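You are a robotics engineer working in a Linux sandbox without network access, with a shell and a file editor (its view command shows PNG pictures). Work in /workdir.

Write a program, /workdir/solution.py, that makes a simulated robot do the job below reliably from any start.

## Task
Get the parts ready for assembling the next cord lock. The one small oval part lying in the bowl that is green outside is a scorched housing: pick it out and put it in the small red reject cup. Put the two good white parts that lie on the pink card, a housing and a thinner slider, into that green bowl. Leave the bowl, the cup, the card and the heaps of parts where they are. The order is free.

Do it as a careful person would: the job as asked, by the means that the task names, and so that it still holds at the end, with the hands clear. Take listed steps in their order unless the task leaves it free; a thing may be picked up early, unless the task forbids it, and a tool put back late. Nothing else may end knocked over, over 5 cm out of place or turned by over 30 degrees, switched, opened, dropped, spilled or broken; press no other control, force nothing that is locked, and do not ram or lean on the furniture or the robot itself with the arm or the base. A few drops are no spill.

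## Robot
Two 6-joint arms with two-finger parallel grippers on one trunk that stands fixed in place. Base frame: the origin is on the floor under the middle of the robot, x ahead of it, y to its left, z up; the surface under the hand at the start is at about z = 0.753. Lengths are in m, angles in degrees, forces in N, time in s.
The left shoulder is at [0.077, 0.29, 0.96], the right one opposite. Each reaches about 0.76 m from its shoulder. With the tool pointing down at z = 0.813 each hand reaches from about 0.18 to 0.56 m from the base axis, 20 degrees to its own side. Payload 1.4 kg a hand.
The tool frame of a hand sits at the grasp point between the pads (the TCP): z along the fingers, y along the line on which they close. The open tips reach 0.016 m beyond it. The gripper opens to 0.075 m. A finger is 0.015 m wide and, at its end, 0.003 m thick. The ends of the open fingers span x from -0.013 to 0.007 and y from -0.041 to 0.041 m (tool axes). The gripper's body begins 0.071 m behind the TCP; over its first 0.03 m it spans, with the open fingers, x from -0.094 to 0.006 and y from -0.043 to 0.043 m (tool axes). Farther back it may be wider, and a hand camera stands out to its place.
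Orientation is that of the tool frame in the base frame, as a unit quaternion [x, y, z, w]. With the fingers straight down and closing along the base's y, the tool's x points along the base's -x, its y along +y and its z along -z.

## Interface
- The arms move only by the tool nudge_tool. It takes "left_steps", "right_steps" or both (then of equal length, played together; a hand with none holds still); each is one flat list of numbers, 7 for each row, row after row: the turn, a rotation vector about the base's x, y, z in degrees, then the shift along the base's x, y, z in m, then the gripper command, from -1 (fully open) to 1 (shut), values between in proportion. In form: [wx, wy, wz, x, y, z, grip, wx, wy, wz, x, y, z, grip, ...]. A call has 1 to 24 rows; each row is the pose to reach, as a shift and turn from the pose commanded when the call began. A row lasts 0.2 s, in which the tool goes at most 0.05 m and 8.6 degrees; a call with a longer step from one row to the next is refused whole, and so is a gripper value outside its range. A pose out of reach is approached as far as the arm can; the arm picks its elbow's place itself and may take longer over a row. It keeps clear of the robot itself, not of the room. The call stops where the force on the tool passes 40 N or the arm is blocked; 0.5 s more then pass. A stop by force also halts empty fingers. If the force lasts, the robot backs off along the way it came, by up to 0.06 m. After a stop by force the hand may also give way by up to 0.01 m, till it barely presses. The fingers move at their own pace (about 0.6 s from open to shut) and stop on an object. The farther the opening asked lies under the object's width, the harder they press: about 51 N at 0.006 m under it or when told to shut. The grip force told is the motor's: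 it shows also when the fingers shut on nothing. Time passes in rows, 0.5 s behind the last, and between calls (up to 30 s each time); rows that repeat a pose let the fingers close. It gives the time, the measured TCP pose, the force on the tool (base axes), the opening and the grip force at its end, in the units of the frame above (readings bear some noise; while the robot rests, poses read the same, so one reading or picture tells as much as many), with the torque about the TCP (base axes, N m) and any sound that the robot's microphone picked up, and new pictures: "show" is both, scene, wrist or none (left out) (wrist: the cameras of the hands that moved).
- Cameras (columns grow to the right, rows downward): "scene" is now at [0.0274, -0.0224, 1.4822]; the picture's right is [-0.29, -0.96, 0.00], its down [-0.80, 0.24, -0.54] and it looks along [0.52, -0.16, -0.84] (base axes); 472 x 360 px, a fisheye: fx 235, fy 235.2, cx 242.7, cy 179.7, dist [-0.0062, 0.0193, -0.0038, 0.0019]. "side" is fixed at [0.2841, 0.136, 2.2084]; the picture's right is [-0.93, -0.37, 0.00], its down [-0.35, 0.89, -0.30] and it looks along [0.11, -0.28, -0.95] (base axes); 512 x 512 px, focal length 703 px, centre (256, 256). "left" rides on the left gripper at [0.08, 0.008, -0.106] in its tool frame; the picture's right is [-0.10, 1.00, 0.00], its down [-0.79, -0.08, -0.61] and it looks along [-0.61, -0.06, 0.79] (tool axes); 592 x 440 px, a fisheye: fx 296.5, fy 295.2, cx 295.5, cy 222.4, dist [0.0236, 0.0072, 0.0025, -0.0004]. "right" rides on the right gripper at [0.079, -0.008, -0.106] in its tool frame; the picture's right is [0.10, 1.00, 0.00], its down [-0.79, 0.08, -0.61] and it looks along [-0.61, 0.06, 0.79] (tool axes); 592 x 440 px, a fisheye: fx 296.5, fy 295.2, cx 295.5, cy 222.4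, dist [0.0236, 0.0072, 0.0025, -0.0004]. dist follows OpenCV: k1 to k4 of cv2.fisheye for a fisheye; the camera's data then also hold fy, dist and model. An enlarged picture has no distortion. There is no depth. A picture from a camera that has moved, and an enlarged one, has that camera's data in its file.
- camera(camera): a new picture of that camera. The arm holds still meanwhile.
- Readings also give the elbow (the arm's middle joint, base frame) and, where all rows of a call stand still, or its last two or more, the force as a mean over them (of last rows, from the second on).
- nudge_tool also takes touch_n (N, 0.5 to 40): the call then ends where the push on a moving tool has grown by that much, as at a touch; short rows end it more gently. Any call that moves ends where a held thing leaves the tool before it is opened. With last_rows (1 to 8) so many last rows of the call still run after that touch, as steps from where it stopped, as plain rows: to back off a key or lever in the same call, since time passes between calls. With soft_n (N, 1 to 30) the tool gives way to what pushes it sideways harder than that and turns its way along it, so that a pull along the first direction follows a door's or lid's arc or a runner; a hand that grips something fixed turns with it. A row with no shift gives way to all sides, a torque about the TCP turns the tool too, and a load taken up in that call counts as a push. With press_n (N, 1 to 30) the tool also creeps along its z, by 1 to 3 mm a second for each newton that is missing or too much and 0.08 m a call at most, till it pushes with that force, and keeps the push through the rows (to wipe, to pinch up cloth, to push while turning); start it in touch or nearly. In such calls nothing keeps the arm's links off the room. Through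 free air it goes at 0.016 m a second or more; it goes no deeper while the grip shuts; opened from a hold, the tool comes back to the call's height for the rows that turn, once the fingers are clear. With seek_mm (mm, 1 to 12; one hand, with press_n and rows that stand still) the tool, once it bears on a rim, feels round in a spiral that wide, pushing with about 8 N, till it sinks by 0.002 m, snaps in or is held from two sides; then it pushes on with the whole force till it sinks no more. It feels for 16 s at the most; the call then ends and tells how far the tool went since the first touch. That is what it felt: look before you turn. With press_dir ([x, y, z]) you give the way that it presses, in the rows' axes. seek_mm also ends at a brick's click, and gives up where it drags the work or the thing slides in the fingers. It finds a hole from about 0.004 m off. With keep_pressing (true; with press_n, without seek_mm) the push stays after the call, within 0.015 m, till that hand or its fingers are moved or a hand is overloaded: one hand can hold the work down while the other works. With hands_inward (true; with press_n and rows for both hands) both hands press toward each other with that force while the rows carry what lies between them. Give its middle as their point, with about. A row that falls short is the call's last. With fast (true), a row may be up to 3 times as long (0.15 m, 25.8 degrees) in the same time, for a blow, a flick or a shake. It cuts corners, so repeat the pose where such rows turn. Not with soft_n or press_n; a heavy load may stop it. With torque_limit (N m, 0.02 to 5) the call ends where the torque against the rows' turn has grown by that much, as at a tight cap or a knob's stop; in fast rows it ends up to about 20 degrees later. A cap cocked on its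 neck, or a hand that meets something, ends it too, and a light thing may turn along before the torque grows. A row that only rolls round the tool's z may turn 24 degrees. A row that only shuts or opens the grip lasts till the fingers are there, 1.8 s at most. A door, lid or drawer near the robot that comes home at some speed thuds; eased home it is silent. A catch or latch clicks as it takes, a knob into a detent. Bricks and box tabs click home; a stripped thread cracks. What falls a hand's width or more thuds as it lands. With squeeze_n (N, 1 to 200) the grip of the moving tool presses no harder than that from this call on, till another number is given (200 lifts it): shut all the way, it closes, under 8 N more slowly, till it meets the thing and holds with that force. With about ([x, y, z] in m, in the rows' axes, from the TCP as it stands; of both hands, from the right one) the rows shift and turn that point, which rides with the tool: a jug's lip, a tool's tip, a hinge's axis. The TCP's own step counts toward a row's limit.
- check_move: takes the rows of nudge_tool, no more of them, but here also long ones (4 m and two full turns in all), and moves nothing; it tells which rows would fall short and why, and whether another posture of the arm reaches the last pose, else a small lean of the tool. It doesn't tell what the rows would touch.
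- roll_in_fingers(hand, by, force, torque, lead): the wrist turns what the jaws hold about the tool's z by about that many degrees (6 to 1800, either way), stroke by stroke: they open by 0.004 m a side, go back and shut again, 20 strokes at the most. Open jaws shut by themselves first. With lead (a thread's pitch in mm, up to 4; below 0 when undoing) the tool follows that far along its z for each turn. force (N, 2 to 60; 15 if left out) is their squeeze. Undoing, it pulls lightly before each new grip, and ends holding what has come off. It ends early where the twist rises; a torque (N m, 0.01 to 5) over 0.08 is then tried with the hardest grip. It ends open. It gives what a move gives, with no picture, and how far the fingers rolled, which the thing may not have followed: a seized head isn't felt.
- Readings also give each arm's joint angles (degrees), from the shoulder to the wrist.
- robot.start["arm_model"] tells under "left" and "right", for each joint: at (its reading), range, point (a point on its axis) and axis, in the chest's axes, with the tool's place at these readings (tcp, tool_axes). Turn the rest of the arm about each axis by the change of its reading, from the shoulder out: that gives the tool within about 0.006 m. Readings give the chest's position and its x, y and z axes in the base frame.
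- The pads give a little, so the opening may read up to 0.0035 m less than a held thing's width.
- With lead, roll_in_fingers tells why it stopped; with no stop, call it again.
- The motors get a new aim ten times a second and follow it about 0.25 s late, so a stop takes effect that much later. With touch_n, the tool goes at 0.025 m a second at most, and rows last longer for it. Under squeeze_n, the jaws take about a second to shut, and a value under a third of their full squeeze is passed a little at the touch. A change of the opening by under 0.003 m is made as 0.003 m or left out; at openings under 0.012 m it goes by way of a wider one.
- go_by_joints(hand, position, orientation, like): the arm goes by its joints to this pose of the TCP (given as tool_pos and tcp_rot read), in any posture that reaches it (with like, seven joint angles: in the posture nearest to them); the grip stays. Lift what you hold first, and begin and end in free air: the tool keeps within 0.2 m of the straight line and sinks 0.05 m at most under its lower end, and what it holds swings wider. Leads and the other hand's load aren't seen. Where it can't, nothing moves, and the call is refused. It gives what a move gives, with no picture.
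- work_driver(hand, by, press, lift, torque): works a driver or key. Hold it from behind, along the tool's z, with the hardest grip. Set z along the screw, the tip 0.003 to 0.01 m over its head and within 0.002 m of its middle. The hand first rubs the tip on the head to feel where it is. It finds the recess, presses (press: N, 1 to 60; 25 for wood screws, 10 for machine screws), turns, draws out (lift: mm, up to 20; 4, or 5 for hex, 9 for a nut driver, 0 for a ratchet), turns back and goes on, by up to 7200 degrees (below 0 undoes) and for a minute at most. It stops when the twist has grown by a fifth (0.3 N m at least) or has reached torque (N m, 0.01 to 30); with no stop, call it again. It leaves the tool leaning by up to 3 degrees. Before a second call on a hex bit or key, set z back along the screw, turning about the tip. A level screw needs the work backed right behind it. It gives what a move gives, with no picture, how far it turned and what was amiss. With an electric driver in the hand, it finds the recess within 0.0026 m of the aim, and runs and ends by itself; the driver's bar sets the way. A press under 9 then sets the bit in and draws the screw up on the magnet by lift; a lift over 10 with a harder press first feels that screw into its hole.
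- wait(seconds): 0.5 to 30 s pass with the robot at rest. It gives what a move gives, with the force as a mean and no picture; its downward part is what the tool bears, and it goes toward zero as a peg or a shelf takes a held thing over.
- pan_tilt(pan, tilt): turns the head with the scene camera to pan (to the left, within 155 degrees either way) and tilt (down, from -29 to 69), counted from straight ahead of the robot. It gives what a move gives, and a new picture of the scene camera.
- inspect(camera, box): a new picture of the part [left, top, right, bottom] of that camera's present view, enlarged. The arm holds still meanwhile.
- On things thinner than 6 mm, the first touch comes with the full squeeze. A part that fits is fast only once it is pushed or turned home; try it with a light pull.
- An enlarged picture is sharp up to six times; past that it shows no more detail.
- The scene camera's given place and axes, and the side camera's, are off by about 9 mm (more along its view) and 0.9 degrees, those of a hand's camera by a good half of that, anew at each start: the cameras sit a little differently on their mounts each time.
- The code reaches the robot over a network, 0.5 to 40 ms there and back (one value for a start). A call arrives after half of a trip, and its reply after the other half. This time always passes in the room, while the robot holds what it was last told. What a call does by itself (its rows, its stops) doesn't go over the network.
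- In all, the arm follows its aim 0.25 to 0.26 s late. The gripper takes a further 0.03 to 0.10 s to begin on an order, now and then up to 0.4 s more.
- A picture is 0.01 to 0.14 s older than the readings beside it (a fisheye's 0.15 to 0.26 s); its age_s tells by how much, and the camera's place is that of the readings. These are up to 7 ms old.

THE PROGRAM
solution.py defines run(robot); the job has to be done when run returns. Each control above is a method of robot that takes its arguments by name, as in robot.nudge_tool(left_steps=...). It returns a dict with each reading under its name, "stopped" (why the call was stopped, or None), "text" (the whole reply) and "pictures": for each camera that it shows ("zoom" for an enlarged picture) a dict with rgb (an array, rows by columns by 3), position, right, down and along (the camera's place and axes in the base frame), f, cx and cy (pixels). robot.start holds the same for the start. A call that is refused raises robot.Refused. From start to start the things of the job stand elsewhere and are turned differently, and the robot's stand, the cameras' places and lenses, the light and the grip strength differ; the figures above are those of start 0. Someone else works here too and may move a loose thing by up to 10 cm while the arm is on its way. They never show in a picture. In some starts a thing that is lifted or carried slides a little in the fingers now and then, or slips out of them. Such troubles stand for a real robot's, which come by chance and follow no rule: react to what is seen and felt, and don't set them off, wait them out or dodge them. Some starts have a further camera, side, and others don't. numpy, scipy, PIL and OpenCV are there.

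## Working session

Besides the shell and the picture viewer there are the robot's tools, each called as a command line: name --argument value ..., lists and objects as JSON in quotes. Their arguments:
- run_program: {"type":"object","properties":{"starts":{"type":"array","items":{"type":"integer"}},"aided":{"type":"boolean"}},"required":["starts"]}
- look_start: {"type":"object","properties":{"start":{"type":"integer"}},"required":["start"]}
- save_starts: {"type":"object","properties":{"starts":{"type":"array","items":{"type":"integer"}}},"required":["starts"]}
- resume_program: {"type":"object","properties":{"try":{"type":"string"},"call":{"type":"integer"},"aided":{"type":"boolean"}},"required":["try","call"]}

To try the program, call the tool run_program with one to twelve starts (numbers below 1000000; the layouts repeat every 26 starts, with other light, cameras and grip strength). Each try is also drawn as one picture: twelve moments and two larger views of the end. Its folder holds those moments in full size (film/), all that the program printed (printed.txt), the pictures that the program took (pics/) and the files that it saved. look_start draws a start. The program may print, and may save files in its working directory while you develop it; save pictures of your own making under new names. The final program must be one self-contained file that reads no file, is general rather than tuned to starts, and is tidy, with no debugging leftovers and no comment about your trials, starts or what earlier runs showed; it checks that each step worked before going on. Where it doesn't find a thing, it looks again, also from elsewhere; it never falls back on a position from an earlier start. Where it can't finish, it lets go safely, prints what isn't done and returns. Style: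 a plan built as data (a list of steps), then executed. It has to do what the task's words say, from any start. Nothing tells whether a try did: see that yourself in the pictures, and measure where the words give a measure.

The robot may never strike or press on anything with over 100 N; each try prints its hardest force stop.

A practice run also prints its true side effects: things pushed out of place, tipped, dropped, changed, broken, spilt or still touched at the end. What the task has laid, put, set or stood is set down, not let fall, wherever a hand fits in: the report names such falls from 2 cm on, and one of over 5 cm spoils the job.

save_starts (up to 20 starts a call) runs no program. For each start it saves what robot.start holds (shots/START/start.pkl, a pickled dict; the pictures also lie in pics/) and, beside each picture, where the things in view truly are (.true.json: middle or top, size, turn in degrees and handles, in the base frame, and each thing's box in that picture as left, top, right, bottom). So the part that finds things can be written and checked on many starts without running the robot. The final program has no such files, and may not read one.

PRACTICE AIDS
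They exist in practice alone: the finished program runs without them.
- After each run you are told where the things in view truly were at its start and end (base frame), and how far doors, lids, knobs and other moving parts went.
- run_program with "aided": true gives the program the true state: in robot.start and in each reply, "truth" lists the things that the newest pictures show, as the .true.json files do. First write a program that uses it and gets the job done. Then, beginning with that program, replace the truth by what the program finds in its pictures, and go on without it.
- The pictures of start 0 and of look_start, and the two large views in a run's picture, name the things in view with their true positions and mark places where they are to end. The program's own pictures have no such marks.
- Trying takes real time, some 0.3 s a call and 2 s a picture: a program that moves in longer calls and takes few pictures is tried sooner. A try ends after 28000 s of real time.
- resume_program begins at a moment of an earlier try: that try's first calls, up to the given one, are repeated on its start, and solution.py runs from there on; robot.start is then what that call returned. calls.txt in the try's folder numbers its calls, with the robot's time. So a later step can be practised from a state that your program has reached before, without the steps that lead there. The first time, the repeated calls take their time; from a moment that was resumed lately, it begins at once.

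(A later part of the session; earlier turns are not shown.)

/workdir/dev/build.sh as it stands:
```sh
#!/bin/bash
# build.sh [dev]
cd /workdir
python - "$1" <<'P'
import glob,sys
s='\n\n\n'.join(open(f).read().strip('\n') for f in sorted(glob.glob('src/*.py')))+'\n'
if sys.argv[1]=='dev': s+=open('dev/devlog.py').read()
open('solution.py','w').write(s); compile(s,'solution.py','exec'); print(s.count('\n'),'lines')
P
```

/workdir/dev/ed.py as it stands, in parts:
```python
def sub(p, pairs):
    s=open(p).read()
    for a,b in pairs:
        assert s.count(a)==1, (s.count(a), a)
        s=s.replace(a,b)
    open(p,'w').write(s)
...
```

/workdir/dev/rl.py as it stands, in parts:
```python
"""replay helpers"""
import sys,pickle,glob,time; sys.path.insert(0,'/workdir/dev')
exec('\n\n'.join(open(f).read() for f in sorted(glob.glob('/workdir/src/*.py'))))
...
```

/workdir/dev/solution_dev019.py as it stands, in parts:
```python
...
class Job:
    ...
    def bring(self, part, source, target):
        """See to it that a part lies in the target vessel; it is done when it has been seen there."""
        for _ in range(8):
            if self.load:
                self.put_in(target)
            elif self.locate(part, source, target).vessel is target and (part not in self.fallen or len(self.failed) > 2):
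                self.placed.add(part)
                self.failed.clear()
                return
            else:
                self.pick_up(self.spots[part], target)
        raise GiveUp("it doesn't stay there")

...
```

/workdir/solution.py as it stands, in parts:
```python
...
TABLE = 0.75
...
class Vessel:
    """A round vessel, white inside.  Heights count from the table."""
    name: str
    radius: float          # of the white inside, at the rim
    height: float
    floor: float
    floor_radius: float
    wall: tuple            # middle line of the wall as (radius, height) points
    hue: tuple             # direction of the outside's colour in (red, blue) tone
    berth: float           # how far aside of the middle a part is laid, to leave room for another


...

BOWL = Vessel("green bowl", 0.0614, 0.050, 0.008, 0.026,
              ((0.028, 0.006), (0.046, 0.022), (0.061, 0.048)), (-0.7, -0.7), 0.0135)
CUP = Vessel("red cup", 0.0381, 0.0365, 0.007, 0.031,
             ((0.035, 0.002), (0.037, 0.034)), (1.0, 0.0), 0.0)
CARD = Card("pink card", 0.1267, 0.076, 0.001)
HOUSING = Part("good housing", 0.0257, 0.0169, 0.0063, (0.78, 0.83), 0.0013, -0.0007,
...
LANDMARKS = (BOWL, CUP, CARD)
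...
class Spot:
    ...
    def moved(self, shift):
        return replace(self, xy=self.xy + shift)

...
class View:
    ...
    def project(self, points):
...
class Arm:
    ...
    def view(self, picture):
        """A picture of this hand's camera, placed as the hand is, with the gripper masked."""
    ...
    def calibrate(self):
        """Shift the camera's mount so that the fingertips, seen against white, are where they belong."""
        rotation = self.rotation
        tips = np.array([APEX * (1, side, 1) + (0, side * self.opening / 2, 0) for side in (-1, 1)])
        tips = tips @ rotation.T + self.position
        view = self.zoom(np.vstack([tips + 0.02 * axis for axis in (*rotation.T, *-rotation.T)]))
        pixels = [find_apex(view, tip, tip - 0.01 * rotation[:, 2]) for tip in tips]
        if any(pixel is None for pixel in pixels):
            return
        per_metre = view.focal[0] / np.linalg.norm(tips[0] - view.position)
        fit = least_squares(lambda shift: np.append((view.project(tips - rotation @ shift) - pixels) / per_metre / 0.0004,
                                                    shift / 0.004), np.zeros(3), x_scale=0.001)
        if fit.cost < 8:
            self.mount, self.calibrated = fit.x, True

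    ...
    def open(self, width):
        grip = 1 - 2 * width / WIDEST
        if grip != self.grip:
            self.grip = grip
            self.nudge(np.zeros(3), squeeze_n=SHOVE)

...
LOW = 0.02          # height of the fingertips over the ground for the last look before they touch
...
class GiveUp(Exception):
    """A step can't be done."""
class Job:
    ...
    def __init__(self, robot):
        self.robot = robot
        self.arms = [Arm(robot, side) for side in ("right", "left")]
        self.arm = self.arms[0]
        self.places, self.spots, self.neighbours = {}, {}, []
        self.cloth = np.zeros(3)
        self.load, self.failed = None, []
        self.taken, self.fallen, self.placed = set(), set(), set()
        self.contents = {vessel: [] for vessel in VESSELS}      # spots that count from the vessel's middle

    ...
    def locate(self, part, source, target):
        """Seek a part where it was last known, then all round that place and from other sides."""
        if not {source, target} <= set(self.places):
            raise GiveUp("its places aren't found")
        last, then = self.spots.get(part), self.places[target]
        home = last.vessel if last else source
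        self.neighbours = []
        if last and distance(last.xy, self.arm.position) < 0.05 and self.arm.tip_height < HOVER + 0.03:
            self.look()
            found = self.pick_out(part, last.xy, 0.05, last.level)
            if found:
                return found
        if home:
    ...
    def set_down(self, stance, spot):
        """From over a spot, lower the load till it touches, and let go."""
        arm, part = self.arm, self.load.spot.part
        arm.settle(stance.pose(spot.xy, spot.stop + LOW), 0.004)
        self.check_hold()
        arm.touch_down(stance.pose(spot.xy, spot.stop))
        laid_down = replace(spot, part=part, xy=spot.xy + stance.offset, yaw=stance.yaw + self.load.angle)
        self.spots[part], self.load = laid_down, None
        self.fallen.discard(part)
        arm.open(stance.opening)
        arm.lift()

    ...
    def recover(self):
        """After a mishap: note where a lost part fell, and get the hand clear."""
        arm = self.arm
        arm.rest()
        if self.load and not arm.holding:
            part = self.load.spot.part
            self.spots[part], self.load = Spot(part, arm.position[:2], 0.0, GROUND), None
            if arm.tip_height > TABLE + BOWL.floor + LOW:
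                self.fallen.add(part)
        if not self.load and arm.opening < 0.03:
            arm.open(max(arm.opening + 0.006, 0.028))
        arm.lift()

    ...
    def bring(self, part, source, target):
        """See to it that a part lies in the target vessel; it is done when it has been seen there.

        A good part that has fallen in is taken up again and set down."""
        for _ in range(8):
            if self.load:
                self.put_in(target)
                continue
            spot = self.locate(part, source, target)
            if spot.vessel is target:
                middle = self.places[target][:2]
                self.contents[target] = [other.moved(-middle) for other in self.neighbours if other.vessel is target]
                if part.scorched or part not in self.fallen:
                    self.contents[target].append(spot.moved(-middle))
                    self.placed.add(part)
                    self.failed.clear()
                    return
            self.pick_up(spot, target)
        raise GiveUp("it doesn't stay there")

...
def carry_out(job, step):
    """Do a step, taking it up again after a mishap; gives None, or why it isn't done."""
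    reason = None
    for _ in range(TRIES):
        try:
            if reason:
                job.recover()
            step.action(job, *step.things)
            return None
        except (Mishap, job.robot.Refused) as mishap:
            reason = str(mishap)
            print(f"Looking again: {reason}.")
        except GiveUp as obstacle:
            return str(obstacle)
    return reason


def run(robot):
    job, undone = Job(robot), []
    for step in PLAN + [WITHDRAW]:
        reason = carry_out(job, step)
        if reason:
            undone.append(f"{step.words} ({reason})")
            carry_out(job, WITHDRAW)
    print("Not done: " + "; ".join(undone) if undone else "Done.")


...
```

```bash
cd /workdir && cat src/b_vision.py src/c_parts.py
```

```text
# ---------------------------------------------------------------- pictures

class View:
    """A picture with its camera's place and lens."""

    def __init__(self, picture):
        self.rgb = cv2.GaussianBlur(np.asarray(picture["rgb"], np.float32)[..., :3], (0, 0), 0.6)
        self.position = np.array(picture["position"], float)
        axes = np.array([picture["right"], picture["down"], picture["along"]], float)
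        self.axes = Rotation.from_matrix(axes.T).as_matrix()
        self.focal = np.array([picture["f"], picture.get("fy", picture["f"])], float)
        self.centre = np.array([picture["cx"], picture["cy"]], float)
        self.dist = np.array(picture["dist"]) if picture.get("model") == "fisheye" else None
        self.pivot = self.position
        self.clear = (cv2.blur(self.rgb.max(axis=2), (5, 5)) > 8).astype(np.uint8)
        self.clear = cv2.erode(self.clear, np.ones((5, 5), np.uint8), borderValue=0)
        self.cloth = np.zeros(3)

    def project(self, points):
        local = (np.asarray(points) - self.position) @ self.axes
        flat, depth = local[..., :2], local[..., 2:]
        if self.dist is None:
            return flat / np.maximum(depth, 1e-3) * self.focal + self.centre
        angle = np.arctan2(np.linalg.norm(flat, axis=-1, keepdims=True), depth)
        bent = angle * (1 + np.polyval([*self.dist[::-1], 0], np.minimum(angle, 1.6) ** 2))
        return unit(flat) * bent * self.focal + self.centre

    def corrected(self, error):
        """The view after a tilt (about x and y, round its pivot) and a rise."""
        view, tilt = copy.copy(self), turn([error[0], error[1], 0.0])
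        view.pivot = self.pivot + error[2] * UP
        view.position = view.pivot + tilt @ (self.position - self.pivot)
        view.axes = tilt @ self.axes
        return view

    def hide(self, points, margin):
        """Mark what the convex body of these points covers."""
        hull = cv2.convexHull(np.clip(self.project(points), -3000, 3000).astype(np.int32))
        cv2.fillPoly(self.clear, [hull], 0)
        cv2.polylines(self.clear, [hull], True, 0, 2 * margin)

    def sees(self, pixels):
        return map_coordinates(self.clear, [pixels[..., 1], pixels[..., 0]], order=0) > 0

    def tones(self, rgb):
        """Redness, blueness and brightness as logarithms, counted from the table cloth's."""
        red, green, blue = np.moveaxis(np.log(rgb + 4.0), -1, 0)
        return np.stack([red - green, blue - green, green], axis=-1) - self.cloth

    def tones_at(self, pixels):
        where = [pixels[..., 1], pixels[..., 0]]
        return self.tones(np.stack([map_coordinates(self.rgb[..., i], where, order=1, mode="nearest")
                                    for i in range(3)], axis=-1))

    def balance(self, around):
        """Take the cloth's colour from the purple, darker part of the table round a point."""
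        self.cloth = np.zeros(3)
        top = Sheet(self, around, 0.2, TABLE, 0.005)
        tones = top.tones[top.valid]
        if len(tones) > 50:
            tones = tones[tones[:, 2] <= np.percentile(tones[:, 2], 70)]
            self.cloth = np.median(tones[tones[:, 1] >= np.percentile(tones[:, 1], 40)], axis=0)
        return self


class Sheet:
    """A view redrawn on a square in space, level unless other axes are given for columns and rows."""

    def __init__(self, view, middle, half, level, step, axes=np.eye(3)):
        offsets = np.arange(-half, half + step / 2, step)
        offsets, middle = np.stack(np.meshgrid(offsets, offsets), axis=-1), at_level(middle[:2], level)
        self.step, self.half, self.axes, self.camera = step, half, axes, view.position
        self.grid, self.middle = offsets + middle[:2], axes @ (middle - view.position)
        pixels = np.clip(view.project(middle + offsets @ axes[:2]), -9999, 9999).astype(np.float32)
        self.valid = view.sees(pixels)
        rgb = view.rgb
        if self.valid.any():
            stride = np.median(np.minimum(*(np.linalg.norm(np.gradient(pixels, axis=i), axis=-1)
                                            for i in (0, 1)))[self.valid])
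            if stride > 1.5:
                rgb = cv2.GaussianBlur(rgb, (0, 0), 0.35 * float(stride))
        rgb = cv2.remap(rgb, pixels, None, cv2.INTER_LINEAR, borderMode=cv2.BORDER_REPLICATE)
        self.tones = view.tones(rgb).astype(np.float32)

    def flatten(self, points):
        """Where points in space show on this square, counted from its middle."""
        rays = (points - self.camera) @ self.axes.T
        return rays[..., :2] * self.middle[2] / rays[..., 2:] - self.middle[:2]

    def slopes(self, image, blur):
        """Gradient of an image of this square, per millimetre."""
        smooth = cv2.GaussianBlur(image, (0, 0), max(blur / self.step, 0.5))
        along_y, along_x = np.gradient(smooth, self.step * 1000)
        return np.stack([along_x, along_y], axis=-1) * self.valid[..., None]

    def gather(self, field, offsets, weights):
        """For every cell, the weighted sum of the field's channels at offsets from it."""
        reach = int(np.abs(offsets).max() / self.step) + 2
        cells = offsets / self.step + reach
        corner = np.floor(cells).astype(int)
        kernel = np.zeros((2 * reach + 1, 2 * reach + 1, field.shape[2]), np.float32)
        for shift in ((0, 0), (0, 1), (1, 0), (1, 1)):
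            share = np.prod(1 - np.abs(cells - corner - shift), axis=1, keepdims=True)
            np.add.at(kernel, (corner[:, 1] + shift[1], corner[:, 0] + shift[0]), share * weights)
        return sum(cv2.filter2D(np.ascontiguousarray(field[..., i], np.float32), -1,
                                np.ascontiguousarray(kernel[..., i]), borderType=cv2.BORDER_CONSTANT)
                   for i in range(field.shape[2]))

    def peaks(self, score, least, apart, most):
        """Cells (row, column) of the highest separate peaks."""
        score, found = score.copy(), []
        while len(found) < most and score.max() > least:
            found.append(np.unravel_index(score.argmax(), score.shape))
            score[np.linalg.norm(self.grid - self.grid[found[-1]], axis=-1) < apart] = -1
        return found


def frame(view, points):
    """A square box in the view's picture round the points; None if they lie outside."""
    pixels, size = view.project(points), np.array(view.rgb.shape[1::-1])
    low, high = np.clip(pixels.min(axis=0), 0, size), np.clip(pixels.max(axis=0), 0, size)
    if (high - low).min() < 12:
        return None
    side = np.clip((high - low).max(), size[0] / 6, size[1])
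    corner = np.clip((low + high - side) / 2, 0, size - side)
    return [int(value) for value in (*corner, *(corner + side))]


def whiteness(tones):
    """Brightness of the dimmer of red and green: low for the cloth and for both outsides."""
    return tones[..., 2] + np.minimum(tones[..., 0] + 0.1, 0)


def pinkness(tones):
    red, blue, bright = np.moveaxis(tones, -1, 0)
    return (red > 0.15) & (red < 0.62) & (np.abs(blue) < 0.22) & (bright > 0.3)


# ---------------------------------------------------------------- finding the bowl, cup and card

def vessel_guesses(view, vessel, around, reach):
    """Places where a bright ring of the vessel's size shows at the height of its rim."""
    top = Sheet(view, around, reach + vessel.radius, TABLE + vessel.height, 0.002)
    slopes = top.slopes(whiteness(top.tones), 0.002)
    field = slopes / (np.linalg.norm(slopes, axis=-1, keepdims=True) + 0.03)
    ring = heading(np.linspace(0, 2 * np.pi, 120, endpoint=False))
    score = np.max([top.gather(field, ring * vessel.radius * scale, -ring / len(ring))
                    for scale in (0.86, 0.93, 1.0, 1.07, 1.14)], axis=0)
    return [np.append(top.grid[cell], 0.0) for cell in top.peaks(score, 0.2, vessel.radius / 2, 5)]


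def card_guesses(view, around, reach):
    """Places of the card that fit the largest pink patches."""
    top = Sheet(view, around, reach + CARD.length / 2, TABLE + CARD.height, 0.0015)
    pink = (pinkness(top.tones) & top.valid).astype(np.uint8)
    pink = cv2.morphologyEx(pink, cv2.MORPH_OPEN, np.ones((3, 3), np.uint8))
    count, labels = cv2.connectedComponents(cv2.dilate(pink, np.ones((15, 15), np.uint8)))
    patches = sorted((top.grid[(labels == i) & (pink > 0)] for i in range(1, count)), key=len)
    guesses = []
    for patch in patches[:-3:-1]:
        if len(patch) * top.step ** 2 < 0.15 * CARD.length * CARD.width:
            continue
        middle, size, angle = cv2.minAreaRect((patch * 1000).astype(np.float32))
        size, yaw = np.array(size) / 1000, angle * DEG
        options = [(yaw, size), (yaw + np.pi / 2, size[::-1])]
        for yaw, size in sorted(options, key=lambda option: -option[1][0]):
            slack = (np.array([CARD.length, CARD.width]) - size) / 2
            if slack.min() < -0.016:
                continue
            shifts = [(-s, s) if s > 0.008 else (0.0,) for s in slack]
            guesses += [np.append(np.array(middle) / 1000 + spin((a, b), yaw), yaw)
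                        for a in shifts[0] for b in shifts[1]]
    return guesses


def trace_edges(view, thing, place, span):
    """Seek the thing's edge up to span (m) to both sides of its outline.

    Gives which points are in view, which have an edge, its pixels and the inward direction."""
    points, inward = outline(thing, place)
    pixels = view.project(points)
    along = unit(view.project(points + 0.001 * np.cross(UP, inward)) - pixels)
    across = along[:, ::-1] * [1, -1]
    scale = np.sum((view.project(points + 0.001 * inward) - pixels) * across, axis=1)
    across *= np.sign(scale)[:, None]
    width = np.clip(np.abs(scale) * span * 1000, 2.5, 30)
    steps = np.arange(-np.ceil(width.max()) - 2, np.ceil(width.max()) + 2.25, 0.5)
    probes = pixels[:, None] + steps[:, None] * across[:, None]
    tones = view.tones_at(probes)
    value = np.exp(tones[..., 0] + tones[..., 2] if thing is CARD else whiteness(tones))
    rise = (value[:, 4:] - value[:, :-4]) * (np.abs(steps[2:-2]) <= width[:, None])
    rise *= view.sees(probes)[:, 2:-2]
    if thing is CARD:
        rise *= np.roll(pinkness(tones), -4, axis=1)[:, 2:-2]
    rows, best = np.arange(len(rise)), np.clip(rise.argmax(axis=1), 1, rise.shape[1] - 2)
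    before, peak, after = (rise[rows, best + i] for i in (-1, 0, 1))
    offset = steps[2:-2][best] + np.clip((after - before) / (4 * (2 * peak - before - after) + 1e-6), -0.5, 0.5)
    seen = view.sees(pixels)
    return seen, seen & (peak > 0.22), pixels + offset[:, None] * across, across


def fit_landmarks(view, places, doubt, spans, error=(0.0, 0.0, 0.0)):
    """Fit the things' places, and the view's tilt and height, to the edges in the picture.

    doubt tells how far tilt and height may be off.  Gives the view's error, the places and,
    for each thing, the shares of its outline that lie on an edge and that are in view."""
    things = list(places)
    start = np.concatenate([error] + [places[thing] for thing in things])
    scale = np.concatenate([doubt] + [(0.1, 0.1, 1.0)] * len(things))
    anchor = np.concatenate([np.zeros(3), start[3:]])

    def misses(values):
        moved = view.corrected(values[:3])
        return [np.sum((moved.project(outline(thing, place)[0][found]) - pixels[found]) * across[found], axis=1)
                for thing, place, (_, found, pixels, across) in zip(things, values[3:].reshape(-1, 3), edges)]

    def residuals(values):
        soft = max(0.5, span * 300)
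        robust = [np.sign(m) * np.sqrt(np.log1p((m / soft) ** 2)) * soft / 1.2 for m in misses(values)]
        return np.concatenate(robust + [(values - anchor) / scale])

    values = start
    for span in spans:
        moved = view.corrected(values[:3])
        edges = [trace_edges(moved, thing, place, span)
                 for thing, place in zip(things, values[3:].reshape(-1, 3))]
        values = least_squares(residuals, values, x_scale=scale, max_nfev=8, ftol=1e-3).x
    shares = {thing: (np.sum(np.abs(miss) < 1.2) / len(seen), seen.mean())
              for thing, miss, (seen, *_) in zip(things, misses(values), edges)}
    return values[:3], dict(zip(things, values[3:].reshape(-1, 3))), shares


def outside_colour(view, vessel, place):
    """How strongly the vessel's own colour shows on and just under its rim."""
    points, inward = outline(vessel, place)
    probes = np.stack([view.project(points - inward * out - UP * down)
                       for out, down in ((0.0005, 0), (0.0012, 0.002), (0.001, 0.005), (0, 0.009))], axis=1)
    strength = (view.tones_at(probes)[..., :2] @ np.array(vessel.hue)) * view.sees(probes)
    return np.percentile(strength.max(axis=1), 85)


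def find_landmark(view, thing, around, reach, doubt, last=None):
    """The thing's place and the view's error that goes with it, or None."""

    def attempt(guess, spans):
        error, places, shares = fit_landmarks(view, {thing: guess}, doubt, spans)
        on_edge, in_view = shares[thing]
        if on_edge < 0.33 or on_edge < 0.55 * in_view or np.abs(error / doubt).max() > 4:
            return None
        if thing is not CARD and outside_colour(view.corrected(error), thing, places[thing]) < 0.45:
            return None
        return places[thing], error, on_edge / in_view

    best = None if last is None else attempt(last, (0.008, 0.004, 0.002))
    if best and best[2] > 0.7:
        return best[:2]
    guesses = card_guesses(view, around, reach) if thing is CARD else vessel_guesses(view, thing, around, reach)
    for guess in guesses:
        found = attempt(guess, (0.012, 0.007, 0.004, 0.002))
        if found and (best is None or found[2] > best[2]):
            best = found
        if best and best[2] > 0.7:
            break
    return best and best[:2]


def find_landmarks(view, known, around, doubt):
    """The view's error and the places of those landmarks that it shows."""
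    found = {}
    for thing in LANDMARKS:
        last = known.get(thing)
        middle, reach = (around, 0.32) if last is None else (last[:2], 0.14)
        result = find_landmark(view, thing, middle, reach, doubt, last)
        if result:
            found[thing] = result
    if not found:
        return np.zeros(3), {}
    error = np.mean([error for _, error in found.values()], axis=0)
    moved, places = view.corrected(error), {}
    for thing, (place, own_error) in found.items():
        own, middle = view.corrected(own_error), at_level(place[:2], TABLE + thing.height)
        ray = moved.axes @ own.axes.T @ (middle - own.position)
        places[thing] = np.append((moved.position + ray * (middle[2] - moved.position[2]) / ray[2])[:2], place[2])
    error, places, _ = fit_landmarks(view, places, doubt, (0.005, 0.003, 0.002), error)
    return error, places


# ---------------------------------------------------------------- finding the parts

FACE = 0.005        # height over the ground of the plane in which parts are sought
MATCH = 1.0         # least score of a part, of 2.5 for a perfect one


def edge_field(sheet, blur):
    """Per cell: direction of the edge (as a doubled angle) and slope of the brightness."""
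    slopes = np.stack([sheet.slopes(sheet.tones[..., 2], blur), 1.5 * sheet.slopes(sheet.tones[..., 0], 1.3 * blur)])
    x, y = slopes[..., 0], slopes[..., 1]
    window = np.ones((2 * int((0.0004 + blur) / sheet.step) + 1,) * 2, np.uint8)
    strongest = cv2.dilate((x * x + y * y).sum(axis=0), window) + 0.03 ** 2
    return np.stack([(x * x - y * y).sum(axis=0) / strongest, (2 * x * y).sum(axis=0) / strongest,
                     x[0] / np.sqrt(strongest), y[0] / np.sqrt(strongest)], axis=-1)


def slant(view, xy, z):
    """How far a point seems to shift in the plane z for each metre that it lies under it."""
    return (view.position[:2] - xy[:2]) / (view.position[2] - z)


@cache
def part_edges(part):
    """Points with outward normals: 48 on a part's rim, 12 on each hole and 12 on its cuts."""
    rim, ring = oval(part), circle((0, 0), 1.0, 12)
    points = [rim] + [ring * HOLE_RADIUS + (side * HOLE_OFFSET, part.hole_shift) for side in (-1, 1)]
    normals = [unit(np.roll(rim, -1, axis=0) - np.roll(rim, 1, axis=0))[:, ::-1] * [1, -1], ring, ring]
    for left, right, low, high in part.cuts:
        for y in np.linspace(low, high, 6 // len(part.cuts) + 2)[1:-1]:
            points.append([(left, y), (right, y)])
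            normals.append([(-1.0, 0.0), (1.0, 0.0)])
    return np.vstack(points), np.vstack(normals)


def part_pattern(sheet, part, place):
    """Where the edges of a part at (x, y, yaw, level) show on a sheet, and the edge field due there."""
    points, normals = (spin(each, place[2]) for each in part_edges(part))
    points = at_level(points + place[:2], place[3] + part.height - HOLE_DEPTH)
    toward = sheet.camera - points[:48]
    graze = np.arctan2(-np.sum(normals[:48] * toward[:, :2], axis=1), toward[:, 2])
    points[:48, :2] -= part.bevel * (1 - np.cos(graze))[:, None] * normals[:48]
    points[:48, 2] = place[3] + np.where(graze > 0, part.height - part.bevel, part.bevel) + part.bevel * np.sin(graze)
    offsets = sheet.flatten(points)
    x, y = unit(sheet.flatten(points + at_level(normals[:, ::-1] * [-1e-4, 1e-4], 0.0)) - offsets).T
    weights = np.stack([y * y - x * x, -2 * x * y, y, -x], axis=1)
    weights[:48] *= np.array([1, 1, 0, 0]) / 48
    weights[48:] *= np.array([0, 0, 1, 1]) / 24
    return offsets, weights


def part_guesses(view, around, reach, level, shapes):
    """Where the view looks most like one of the shapes (part, yaw): each part's best place there."""
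    top = Sheet(view, around, reach + 0.022, level + FACE, 0.0007)
    field = edge_field(top, 0.0007)
    scores = np.array([top.gather(field, *part_pattern(top, part, (*around[:2], yaw, level))) for part, yaw in shapes])
    best = scores.max(axis=0) * (np.linalg.norm(top.grid - around[:2], axis=-1) < reach)
    guesses = []
    for cell in top.peaks(best, 0.5, 0.012, 2 + int(reach / 0.02)):
        near = np.linalg.norm(top.grid - top.grid[cell], axis=-1) < 0.0045
        local = scores[:, near]
        guesses.append({shapes[i][0]: np.append(top.grid[near][local[i].argmax()], shapes[i][1])
                        for i in np.argsort(local.max(axis=1))})
    return guesses


def facing_sheet(view, xy, level):
    """The view round a part, on a square that faces the camera."""
    toward = unit(view.position - at_level(xy[:2], level + FACE))
    across = unit(np.cross(view.axes[:, 1], toward))
    return Sheet(view, xy, 0.022, level + FACE, 0.0002, np.array([across, np.cross(toward, across), toward]))


def part_votes(sheet, field, part, place):
    """How well a part's rim (of 1), its two holes and its cuts (of 0.5 each) match there."""
    offsets, weights = part_pattern(sheet, part, place)
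    cells = ((offsets + sheet.half) / sheet.step).T[::-1]
    votes = sum(map_coordinates(field[..., i], cells, order=1) * weights[:, i] for i in range(4))
    return np.add.reduceat(votes, (0, 48, 60, 72))


def fit_part(view, part, guess, level):
    """How well a part matches near a guess (x, y, yaw), and its place with the level that its size tells."""
    sheet = facing_sheet(view, guess, level)
    fields = [edge_field(sheet, blur) for blur in (0.0006, 0.00025)]
    moves, toward = np.zeros((4, 4)), sheet.axes[2]
    moves[:2, :2] = 0.0007 * (sheet.axes[:2, :2] - np.outer(sheet.axes[:2, 2], toward[:2] / toward[2]))
    moves[2, 2], moves[3, [0, 1, 3]] = 5 * DEG, 0.002 * toward

    def misfit(steps, start, field):
        place = start + steps @ moves
        return ((place[3] - level) / 0.015) ** 2 - part_votes(sheet, field, part, place).sum()

    fits = []
    for flip in (0, 1):
        start = np.append(guess + flip * np.append(spin((0, 2 * part.hole_shift), guess[2]), np.pi), level)
        steps = np.zeros(4)
        for field in fields:
            steps = minimize(misfit, steps, (start, field), method="Nelder-Mead",
                             options={"initial_simplex": steps + np.eye(5, 4), "maxfev": 80}).x
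        rim, *holes, cuts = part_votes(sheet, fields[-1], part, start + steps @ moves)
        fits.append((min(rim + 2 * min(holes) + cuts, 6 * rim), start + steps @ moves))
    return max(fits, key=lambda fit: fit[0])


def part_tones(view, part, place):
    """How red a part's upper face is, and how much darker and browner its darkest patches are."""
    face = np.vstack([oval(part, 72, inset) for inset in (0.0016, 0.0024, 0.0032)])
    from_hole = np.hypot(np.abs(face[:, 0]) - HOLE_OFFSET, face[:, 1] - part.hole_shift)
    face = spin(face[from_hole > HOLE_RADIUS + 0.0012], place[2]) + place[:2]
    pixels = view.project(at_level(face, place[3] + part.height))
    seen = view.sees(pixels)
    tones = uniform_filter1d(view.tones_at(pixels[seen] if seen.mean() > 0.3 else pixels), 3, axis=0)
    tones = tones[np.argsort(tones[:, 2])]
    red, blue, bright = tones[:len(tones) // 5].mean(axis=0) - tones[len(tones) // 2:].mean(axis=0)
    return np.median(tones[:, 0]), -bright, red - blue


def laid(view, part, place, level):
    """Where on that level a part lies whose face shows as at this place."""
    return place[:2] + (level - place[3]) * slant(view, place, place[3] + part.height)


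def ground(view, places, guess, level):
    """The vessel, if any, in which a guess made for that level lies, and the level that is there."""
    shift = slant(view, guess, level + FACE)
    for vessel in (vessel for vessel in VESSELS if vessel in places):
        if distance(guess[:2] + (TABLE + vessel.height - level - FACE) * shift, places[vessel]) < vessel.radius:
            off = distance(guess[:2] + (TABLE + vessel.floor - level) * shift, places[vessel])
            wall = np.interp(min(off, 0.65 * vessel.radius), *np.transpose(vessel.wall))
            return vessel, TABLE + max(vessel.floor, wall)
    return None, GROUND


def find_parts(view, places, around, reach, level):
    """The parts that a view shows near a point, best match first."""
    shapes = [(HOUSING, yaw * DEG) for yaw in range(0, 180, 15)] + [(SLIDER, yaw * DEG) for yaw in range(0, 360, 18)]
    spots = []
    for guesses in part_guesses(view, around, reach, level, shapes):
        vessel, floor = ground(view, places, guesses[HOUSING], level)
        moved = np.append((floor - level) * slant(view, guesses[HOUSING], level + FACE), 0.0)
        score, place, part = max(((*fit_part(view, part, guess + moved, floor), part)
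                                  for part, guess in guesses.items()), key=lambda fit: fit[0])
        red, darker, browner = part_tones(view, part, place)
        if score < MATCH or not -0.4 < red < 0.2:
            continue
        if vessel is CUP:
            part = SCORCHED if part is HOUSING else REJECT
        elif part is HOUSING and darker > 0.27 and browner > 0.045:
            part = SCORCHED
        spots.append(Spot(part, laid(view, part, place, floor), place[2], floor, vessel, score))
    spots.sort(key=lambda spot: -spot.score)
    return [spot for i, spot in enumerate(spots) if all(distance(spot.xy, other.xy) > 0.013 for other in spots[:i])]


def track_part(view, spot, reach):
    """The spot of a known part, measured again; None if the view doesn't show it."""
    shapes = [(spot.part, spot.yaw + swing * DEG) for swing in range(-20, 21, 10)]
    fits = [fit_part(view, spot.part, guesses[spot.part], spot.level)
            for guesses in part_guesses(view, spot.xy, reach, spot.level, shapes)]
    score, place = max(fits, key=lambda fit: fit[0], default=(0.0, None))
    if score < MATCH:
        return None
    return replace(spot, xy=laid(view, spot.part, place, spot.level), yaw=place[2], score=score)


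def find_apex(view, point, root):
    """The pixel where a dark finger ends against a bright ground, near the point; or None."""
    middle = view.project(point)
    ahead = unit(middle - view.project(root))
    per_metre = view.focal[0] / np.linalg.norm(point - view.position)
    rows, columns = np.indices(view.rgb.shape[:2])
    offsets = (np.stack([columns, rows], axis=-1) - middle) / per_metre
    window, along = np.linalg.norm(offsets, axis=-1) < 0.015, offsets @ ahead
    bright = np.log(cv2.GaussianBlur(view.rgb[..., 1], (0, 0), 1.0) + 4.0)
    low, high = np.percentile(bright[window], (2, 60))
    count, labels = cv2.connectedComponents((window & (bright < (low + 1.5 * high) / 2.5)).astype(np.uint8))
    if count < 2 or high - low < 0.35:
        return None
    finger = labels == 1 + np.bincount(labels[along < -0.008], minlength=count)[1:].argmax()
    end = finger & (along > along[finger].max() - 0.0005)
    offset = offsets[end].mean(axis=0)
    if np.linalg.norm(offset) > 0.012 or np.ptp(offsets[end] @ (ahead[::-1] * [1, -1])) > 0.005:
        return None
    return middle + offset * per_metre
```

```bash
cd /workdir && cat dev/devlog.py; cat dev/ed.py; cat dev/x.sh; cat dev/sn.sh; cat dev/pin.sh; ls runs | tail -20; ls dev
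```

```text
# ===== DEV ONLY =====
import pickle, time, traceback
np.set_printoptions(precision=1, suppress=True, linewidth=200)
LOG, TXT, NOW = [], [], [0.0]
def note(*a):
    TXT.append('%3d %5.1f ' % (len(LOG) - 1, NOW[0]) + ' '.join(str(x) for x in a))
def slim(r):
    r = dict(r)
    if r.get('pictures'):
        r['pictures'] = {k: {**p, 'rgb': cv2.imencode('.png', np.ascontiguousarray(p['rgb']))[1]} for k, p in r['pictures'].items()}
    return r
class Proxy:
    def __init__(s, robot):
        s.r, s.start, s.Refused = robot, robot.start, robot.Refused
        LOG.append(('start', {}, slim(robot.start), None))
    def __getattr__(s, name):
        def call(**k):
            r = getattr(s.r, name)(**k)
            if name == 'check_move':
                if 'short' in r['text']: note('check', r['text'][:110])
                return r
            if 'out of reach' in r['text']: note('SHORT', r['text'].split('can:')[1][:100])
            NOW[0] = r.get('time_s', NOW[0])
            j = JOB[0]
            LOG.append((name, k, slim(r), dict(side=j.arm.side, tilt=j.arm.tilt.copy(), shift=j.arm.shift, mount=j.arm.mount.copy(), reply={k: v for k, v in j.arm.reply.items() if k not in ('pictures', 'truth')}, cal=j.arm.calibrated, lev=j.arm.levelled, cloth=j.cloth, places={t.name: p for t, p in j.places.items()})))
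            return r
        return call
JOB = [None]
def wrap(cls, name, before=None, after=None):
    f = getattr(cls, name)
    def g(self, *a, **k):
        state = before(self, *a, **k) if before else None
        try:
            out = f(self, *a, **k)
        except (Mishap, GiveUp) as e:
            if not getattr(e, 'noted', 0): note('!!', name, e); e.noted = 1
            raise
        if after: after(self, out, state, *a, **k)
        return out
    setattr(cls, name, g)
mm = lambda v: np.round(np.asarray(v) * 1000, 1)
def sp(s): return f'{s.part.name[:8]}@{mm(s.xy)} {s.yaw / DEG % 180:.0f} {s.vessel.name[-4:] if s.vessel else "-"} {s.score:.2f}'
def st(s): return s and f'{s.arm.side} yaw {(s.yaw / DEG + 180) % 360 - 180:.0f} lean {s.lean / DEG:.0f} op {s.opening * 1000:.0f} off {mm(s.offset)} cost {s.cost:.1f}'
wrap(Job, '__init__', after=lambda j, *a: JOB.__setitem__(0, j))
wrap(Job, 'look', after=lambda j, o, s, **k: note('look', j.arm.side, 'tilt', turn_vector(j.arm.tilt)[:2] / DEG, 'shift', mm(j.arm.shift), *[f'{t.name[-4:]}{mm(p[:2])}' for t, p in o.items()]))
wrap(Job, 'overlook', after=lambda j, o, s, *a: note('overlook', *[f'{t.name[-4:]}{mm(p[:2])}' for t, p in j.places.items()]))
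wrap(Job, 'parts_near', after=lambda j, o, s, xy, reach, level: (note('parts', mm(xy), reach, '|', ' | '.join(map(sp, o))), LOG[-1][3].update(near=(xy, reach, level))))
wrap(Job, 'track', after=lambda j, o, s, spot: (note('track', 'LOST' if o is spot else sp(o), 'from heel', mm(spin(o.xy - (j.arm.position + j.arm.rotation @ HEEL)[:2], -np.arctan2(*(-j.arm.rotation[1::-1, 0]))))), LOG[-1][3].update(near=(spot.xy, 0.012, spot.level), track=(spot.part.name, spot.yaw))))
wrap(Job, 'plan_grasp', after=lambda j, o, s, *a: note('GRASP', st(o)))
wrap(Job, 'set_down', before=lambda j, stance, spot: note('RELEASE', st(stance)))
for n in ('pick_up', 'put_in', 'locate', 'visit', 'recover', 'lay_aside'): wrap(Job, n, before=lambda j, *a, n=n: note('--', n))
wrap(Arm, 'calibrate', after=lambda a, o, s: note('calibrate', a.side, a.calibrated, mm(a.mount)))
wrap(Arm, 'nudge', before=lambda a, *x, **k: a.position, after=lambda a, o, p, shift, twist=(0, 0, 0), **k: note('   nudge', mm(shift), 'got', mm(a.position - p), 'tw', np.round(np.array(twist) / DEG, 1), 'tip z %.1f' % ((a.tip_height - TABLE) * 1000), 'F', a.reading('contact_force'), 'op %.1f' % (a.opening * 1000)))
wrap(Arm, 'travel', after=lambda a, o, s, pose, *x: note('  travel', a.side, mm(pose[0]), 'miss', mm(a.miss(pose)[0]), a.reading('joint angles')))
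wrap(Arm, 'touch_down', after=lambda a, o, s, pose: note('TOUCH miss', mm(a.miss(pose)[0]), np.round(a.miss(pose)[1] / DEG, 1)))
wrap(Arm, 'feel_ground', after=lambda a, o, s, l: note('feel', mm(a.mount)))
wrap(Arm, 'play'); wrap(Job, 'pinch', after=lambda j, l, *a: note('PINCH', l.spot.part.name[:4], 'w', mm(l.width), 'lean', round(l.grasp.lean / DEG), 'rel', mm(l.grasp.miss(l.spot)[0] + np.interp(l.grasp.lean, PINCH_LEANS, PINCH_AHEAD)), 'skew', round((l.spot.yaw - l.grasp.yaw - l.angle) / DEG)))
wrap(Arm, 'shut', after=lambda a, o, s, w: note('SHUT', mm(a.opening), a.reading('gripper_force')))
_run = run
def run(robot):
    t = time.time()
    try:
        _run(Proxy(robot))
    except Exception:
        TXT.append(traceback.format_exc()); print(TXT[-1][-350:])
    finally:
        print('robot s %.0f, calls %d, real s %.0f' % (NOW[0], len(LOG), time.time() - t))
        pickle.dump(LOG, open('log.pkl', 'wb')); open('notes.txt', 'w').write('\n'.join(TXT) + '\n')
def sub(p, pairs):
    s=open(p).read()
    for a,b in pairs:
        assert s.count(a)==1, (s.count(a), a)
        s=s.replace(a,b)
    open(p,'w').write(s)
def between(p,a,b):
    s=open(p).read(); i=s.index(a); return s[i:s.index(b,i)]
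H,V,C,A,J=('/workdir/src/%s.py'%n for n in ('a_head','b_vision','c_parts','d_arm','e_job'))
#!/bin/bash
cd /workdir; dev/build.sh dev; cat dev/$1.py >> solution.py; echo "$2" >> solution.py
#!/bin/bash
# short notes
for r in "$@"; do echo "== $r"; grep -vE "nudge|travel|TOUCH|feel|look |parts |track |-- |check " /workdir/runs/${r/_/_start}/notes.txt | cut -c1-170; done
#!/bin/bash
# pinch outcomes per run
for d in /workdir/runs/$1_start*; do echo -n "${d##*start}: "; awk '/TOUCH/{t++} /PINCH/{printf "| %s w%d L%s r%s k%s n%d ", substr($4,1,2),$6,$8,$10,$12,t; t=0} /SHUT/{printf "%s/%d ",$4,$5} /RELEASE/{printf "OK "; t=-1} /!!/{printf "!%s@%s ", $4,$1}' $d/notes.txt; echo; done
036_start89
037_start19
038_start41
038_start42
038_start43
038_start44
038_start52
038_start55
038_start71
038_start97
039_start55
039_start71
040_start1
040_start52
040_start55
040_start71
041_start41
041_start42
041_start46
041_start48
G.npy
build.sh
cam.py
cols.py
cstat.py
devlog.py
e1.py
e2.py
e3.py
e4.py
ed.py
geo.py
jerr.py
jstat.py
kfit.py
kin.py
lib0.py
m1.png
m2.png
m3.png
mk.sh
mkset.py
mont.py
o1.txt
o2.txt
ov.py
pin.sh
pose.py
rl.py
sn.sh
solution_dev019.py
summ.py
t_creep.py
t_crop.py
t_crop2.py
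t_find.py
t_fit.py
t_head.py
t_held.py
t_lag.py
t_land.py
t_ov.py
t_part.py
t_pic.py
t_play.py
t_play2.py
t_rect.py
t_shape.py
t_shape2.py
t_shift.py
t_stat.py
t_stiff.py
t_tip.py
t_touch.py
t_touch2.py
t_track.py
x.sh
x_body.py
x_cloth.py
x_cloth2.py
x_cup.py
x_drop.py
x_firm.py
x_grip.py
x_lean.py
x_lift.py
x_map.py
x_pop.py
x_shake.py
x_side.py
y_creep.py
```

```bash
cd /workdir && awk '/PINCH/{p=1} p{print} /TOUCH/{if(p&&r){p=0;r=0;print "......"}} /RELEASE/{r=1}' runs/039_start55/notes.txt | cut -c1-190 | tail -62
```

```text
 29  40.2 PINCH scor w 16.9 lean 15 rel -2.1 skew -1
 30  43.1    nudge [ 0.   0.  94.8] got [-9.1 -8.1 67.5] tw [0. 0. 0.] tip z 75.5 F [-0.1 -0.5 -2.3] op 15.8
 30  43.1 -- put_in
 31  46.8   travel right [ 420.8 -200.7  847.3] miss [-0.2 -3.6 -7.6] [ 16.   25.2   0.  101.7  40.5  86.5 -14.5]
 32  46.8 look right tilt [-0.6 -2.2] shift [-0.   0.4  3. ] bowl[439.3  48.5]  cup[ 425.4 -215.6] card[ 533.2 -106.6]
 33  46.8 parts [ 425.4 -215.6] 0.028 | earlier @[ 418.2 -204.5] 33  cup 1.58
 34  53.6   travel right [ 428.1 -227.2  847. ] miss [-0.8  1.1 -4.7] [ 12.4  29.2   0.   96.9  55.3  78.5 -89.9]
 35  53.6 look right tilt [-0.4 -2.4] shift [-0.   0.4  3.1]  cup[ 423.3 -214.7] card[ 532.6 -105.7]
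 36  53.6 parts [ 423.3 -214.7] 0.028 | earlier @[ 415.9 -203.9] 32  cup 1.55
 37  57.2    nudge [ -2.9   2.  -40.3] got [  0.2   0.9 -37. ] tw [-0.8  0.6  0.9] tip z 47.8 F [-0.7 -0.4  0.8] op 15.8
 38  58.3    nudge [-3.1  1.1 -3.3] got [-3.   1.9 -3.7] tw [-0.5  0.2  0.4] tip z 44.1 F [-0.5  0.4  2.1] op 15.8
 38  58.3 RELEASE right yaw 103 lean 10 op 25 off [  3.4 -14.6] cost 2.0
 39  59.7    nudge [ -0.1  -0.8 -17.1] got [  0.7  -0.2 -16.2] tw [-0.3  0.1 -0.2] tip z 27.9 F [0.5 1.1 2.5] op 15.8
 40  61.0    nudge [-0.8 -0.6 -6. ] got [-1.1 -0.1 -6.9] tw [ 0.2  0.1 -0.3] tip z 21.0 F [-0.6  0.6  1.6] op 15.8
 41  62.3    nudge [ 0.3 -0.5 -6. ] got [-1.2 -1.1 -6.5] tw [ 0.3  0.1 -0.3] tip z 14.4 F [-2.5 -0.1  1.5] op 15.8
 42  63.7    nudge [ 1.5  0.6 -6. ] got [ 2.9  0.8 -4.3] tw [ 0.1 -0.6 -0. ] tip z 10.2 F [ 0.3 -0.5  1. ] op 15.8
 43  65.0    nudge [-1.4 -0.2 -6. ] got [ 0.2 -0.1 -0.9] tw [0.  0.1 0.1] tip z 9.3 F [0.3 1.2 5.2] op 15.8
 44  66.3    nudge [0. 0. 5.] got [0.  0.  0.2] tw [0. 0. 0.] tip z 9.5 F [1.1 0.6 3.8] op 15.8
 44  66.3 TOUCH miss [-1.6 -0.1 -2.5] [0.1 0.3 0.1]
......
 73 105.4 PINCH good w 16.9 lean 25 rel 1.1 skew 1
 74 108.5    nudge [  0.    0.  100.9] got [-11.6  -5.7  73.4] tw [0. 0. 0.] tip z 76.2 F [ 1.8  0.8 -2.6] op 16.4
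 74 108.5 -- put_in
 75 111.4   travel right [423.6  53.3 847.4] miss [-2.   0.1 -3. ] [ 42.1  53.8   0.   55.4  57.8  73.9 -44.2]
 76 111.4 look right tilt [ 0.1 -2.3] shift [ 0.  -0.2 -0.2] bowl[429.9  47.8]
 77 111.4 parts [429.9  47.8] 0.028 | 
 78 113.5    nudge [ -4.7  -4.4 -23.5] got [ -4.   -4.  -19.2] tw [-0.7  0.2 -0.3] tip z 62.3 F [3.9 1.9 0.8] op 16.4
 78 113.5 RELEASE right yaw 88 lean 20 op 25 off [-9.   0.3] cost 1.0
 79 115.1    nudge [ -0.7  -0.4 -34.3] got [  2.    1.1 -22.2] tw [-0.3  0.1 -0. ] tip z 39.9 F [-0.6 -0.7  1.3] op 16.4
 80 116.2    nudge [ -2.7  -1.5 -12.1] got [ -5.1  -3.9 -18.5] tw [-0.8  1.5 -0. ] tip z 21.6 F [-2.9 -2.6  0.8] op 16.4
 81 117.3    nudge [2.4 2.4 6.4] got [1.3 1.4 2. ] tw [ 0.9 -0.5  0.1] tip z 23.6 F [ 0.8 -0.2  0.5] op 16.4
 82 118.7    nudge [ 1.1  1.  -6. ] got [ 2.6  2.8 -3.8] tw [ 0.4 -0.5  0.1] tip z 19.8 F [ 1.2  1.  -0.4] op 16.4
 83 120.0    nudge [-1.5 -1.8 -6. ] got [-1.2 -1.2 -2.2] tw [-0.5  0.4 -0.1] tip z 17.6 F [-0.1 -0.2  0.5] op 16.4
 84 121.3    nudge [-1.5 -1.5 -6. ] got [-1.4 -1.8 -6.3] tw [-0.5  0.5  0. ] tip z 11.3 F [-2.9 -4.4  0.7] op 16.4
 85 122.7    nudge [ 1.1  1.2 -6. ] got [ 1.2  2.3 -1.1] tw [ 0.3 -0.3  0.3] tip z 10.2 F [-2.6 -1.8  1.2] op 16.4
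 86 124.0    nudge [0. 0. 5.] got [ 0.2 -0.1  0.2] tw [0. 0. 0.] tip z 10.4 F [-1.8 -2.5  1. ] op 16.4
 86 124.0 TOUCH miss [-0.3 -1.  -2.4] [-0.1  0.   0.2]
......
113 156.0 PINCH slid w 22.6 lean 15 rel -0.4 skew 0
114 159.0    nudge [  0.    0.  100.8] got [-13.2  -5.7  65.3] tw [0. 0. 0.] tip z 68.6 F [ 1.8  0.  -1.1] op 22.0
115 160.3    nudge [ 0.   0.  19.2] got [ 0.6  0.4 22.9] tw [0. 0. 0.] tip z 91.5 F [-0.6  0.5 -1.8] op 22.0
115 160.3 -- put_in
116 163.3   travel right [452.   50.  847.5] miss [-1.3  0.7 -1.6] [ 43.4  55.    0.   54.   54.4 106.   43.1]
117 163.3 look right tilt [-0.4 -1.9] shift [-0.1 -0.2  0.4] bowl[435.  47.] card[ 529.4 -105.5]
118 163.3 parts [435.  47.] 0.028 | good hou@[424.4  48. ] 85 bowl 1.86
119 165.8    nudge [ -5.5  -2.7 -22.3] got [ -4.1  -3.9 -22.5] tw [ 0.1 -0.1 -0.2] tip z 57.8 F [5.7 5.5 0.6] op 22.0
119 165.8 RELEASE right yaw -2 lean 25 op 31 off [13.5 -0.5] cost 1.3
120 167.2    nudge [ -1.4   1.2 -29.8] got [  2.3   4.1 -13.4] tw [-0.1  0.1  0.3] tip z 44.2 F [ 0.6 -1.   1.6] op 22.0
121 168.5    nudge [ -3.7  -2.9 -16.4] got [ -4.8  -3.2 -18.3] tw [-1.2  1.3  0.1] tip z 26.1 F [-1.8 -3.8  0.7] op 22.0
122 169.8    nudge [ 1.1  0.3 -6. ] got [-0.4 -0.5 -6.7] tw [ 0.2 -0.1  0.1] tip z 19.3 F [-2.  -1.3  1.3] op 22.0
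123 171.2    nudge [ 1.5  0.8 -6. ] got [ 3.1  2.6 -5.5] tw [ 0.5 -0.3  0.2] tip z 13.8 F [ 0.3 -0.6  1.5] op 22.0
124 172.5    nudge [-1.6 -1.8 -6. ] got [-0.3 -0.9 -4.4] tw [-0.4  0.5 -0.1] tip z 9.4 F [-4.1 -5.6  0.4] op 22.0
125 173.8    nudge [-1.6 -1.5 -6. ] got [ 0.  -0.1 -0.3] tw [-0.5  0.5  0. ] tip z 9.2 F [-3.9 -4.8  3.3] op 22.0
126 175.1    nudge [0. 0. 5.] got [ 0.  -0.1  0.2] tw [0. 0. 0.] tip z 9.4 F [-3.9 -4.7  1.2] op 22.0
126 175.1 TOUCH miss [-1.3 -0.7 -1.4] [-0.2  0.4 -0. ]
......
```

```bash
cd /workdir && cp -r src src_bak4 && cat > /tmp/e.py <<'E'
import sys; sys.path.insert(0,'/workdir/dev')
from ed import *
sub(J, [
('''        self.taken, self.fallen, self.placed = set(), set(), set()
''','''        self.taken, self.dropped, self.placed = set(), set(), set()
'''),
('''        self.fallen.discard(part)
''','''        self.dropped.discard(part)
'''),
('''            if arm.tip_height > TABLE + BOWL.floor + LOW:
                self.fallen.add(part)
''','''            self.dropped.add(part)
'''),
('''        """See to it that a part lies in the target vessel; it is done when it has been seen there.

        A good part that has fallen in is taken up again and set down."""
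''','''        """See to it that a part lies in the target vessel; it is done when it has been seen there."""
'''),
('''                middle = self.places[target][:2]
                self.contents[target] = [other.moved(-middle) for other in self.neighbours if other.vessel is target]
                if part.scorched or part not in self.fallen:
                    self.contents[target].append(spot.moved(-middle))
                    self.placed.add(part)
                    self.failed.clear()
                    return
''','''                self.contents[target] = [each.moved(-self.places[target][:2])
                                         for each in (spot, *self.neighbours) if each.vessel is target]
                self.placed.add(part)
                self.failed.clear()
                return
'''),
('''        if not {source, target} <= set(self.places):
            raise GiveUp("its places aren't found")
''','''        if len(self.places) < len(LANDMARKS):
            raise GiveUp("the bowl, the cup and the card aren't all found")
'''),
('''        except (Mishap, job.robot.Refused) as mishap:
''','''        except (Mishap, ValueError, job.robot.Refused) as mishap:
'''),
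('''    print("Not done: " + "; ".join(undone) if undone else "Done.")
''','''    undone += [f"set the {part.name} down (it slipped from the fingers)" for part in job.dropped]
    print("Not done: " + "; ".join(undone) if undone else "Done.")
'''),
])
sub(A, [
('''        fit = least_squares(lambda shift: np.append((view.project(tips - rotation @ shift) - pixels) / per_metre / 0.0004,
                                                    shift / 0.004), np.zeros(3), x_scale=0.001)
''','''
        def misses(shift):
            return np.append((view.project(tips - rotation @ shift) - pixels) / per_metre / 0.0004, shift / 0.004)

        fit = least_squares(misses, np.zeros(3), x_scale=0.001)
'''),
])
E
python /tmp/e.py && dev/build.sh && awk 'length>120{print FILENAME": "FNR}' solution.py; python -m pyflakes solution.py 2>&1 | head; python - <<'P'
import ast,re,collections
s=open('/workdir/solution.py').read()
t=ast.parse(s)
names=[n.name for n in ast.walk(t) if isinstance(n,(ast.FunctionDef,ast.ClassDef))]
for n in t.body:
    if isinstance(n,ast.Assign):
        for x in ast.walk(n.targets[0]):
            if isinstance(x,ast.Name): names.append(x.id)
    if isinstance(n,(ast.Import,ast.ImportFrom)): names+= [a.asname or a.name for a in n.names]
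for n in ast.walk(t):
    if isinstance(n,ast.AnnAssign): names.append(n.target.id)
    if isinstance(n,ast.Attribute) and isinstance(n.ctx,ast.Store): names.append(n.attr)
print([n for n in set(names) if len(re.findall(r'\b'+n+r'\b',s))<2])
for f in ast.walk(t):
    if isinstance(f,ast.FunctionDef):
        st={x.id for x in ast.walk(f) if isinstance(x,ast.Name) and isinstance(x.ctx,ast.Store)}|{a.arg for a in f.args.args}
        ld={x.id for x in ast.walk(f) if isinstance(x,ast.Name) and isinstance(x.ctx,ast.Load)}
        if st-ld-{'_'}: print(f.name, st-ld-{'_'})
P
```

```text
1531 lines
python3.13: No module named pyflakes
['run', 'floor_radius']
```

```bash
cd /workdir && cat > /tmp/e.py <<'E'
import sys; sys.path.insert(0,'/workdir/dev')
from ed import *
sub(H, [
('''    floor_radius: float
''',''),
('''BOWL = Vessel("green bowl", 0.0614, 0.050, 0.008, 0.026,
              ((0.028, 0.006), (0.046, 0.022), (0.061, 0.048)), (-0.7, -0.7), 0.0135)
CUP = Vessel("red cup", 0.0381, 0.0365, 0.007, 0.031,
             ((0.035, 0.002), (0.037, 0.034)), (1.0, 0.0), 0.0)
''','''BOWL = Vessel("green bowl", 0.0614, 0.050, 0.008,
              ((0.028, 0.006), (0.046, 0.022), (0.061, 0.048)), (-0.7, -0.7), 0.0135)
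CUP = Vessel("red cup", 0.0381, 0.0365, 0.007,
             ((0.035, 0.002), (0.037, 0.034)), (1.0, 0.0), 0.0)
'''),
])
E
python /tmp/e.py && dev/build.sh && grep -c "DEV ONLY" solution.py; md5sum solution.py; cp solution.py dev/solution_v1.py
```

```text
1530 lines
0
6ebf47dd7557dcd5f85c25f17e29a0bf  solution.py
```

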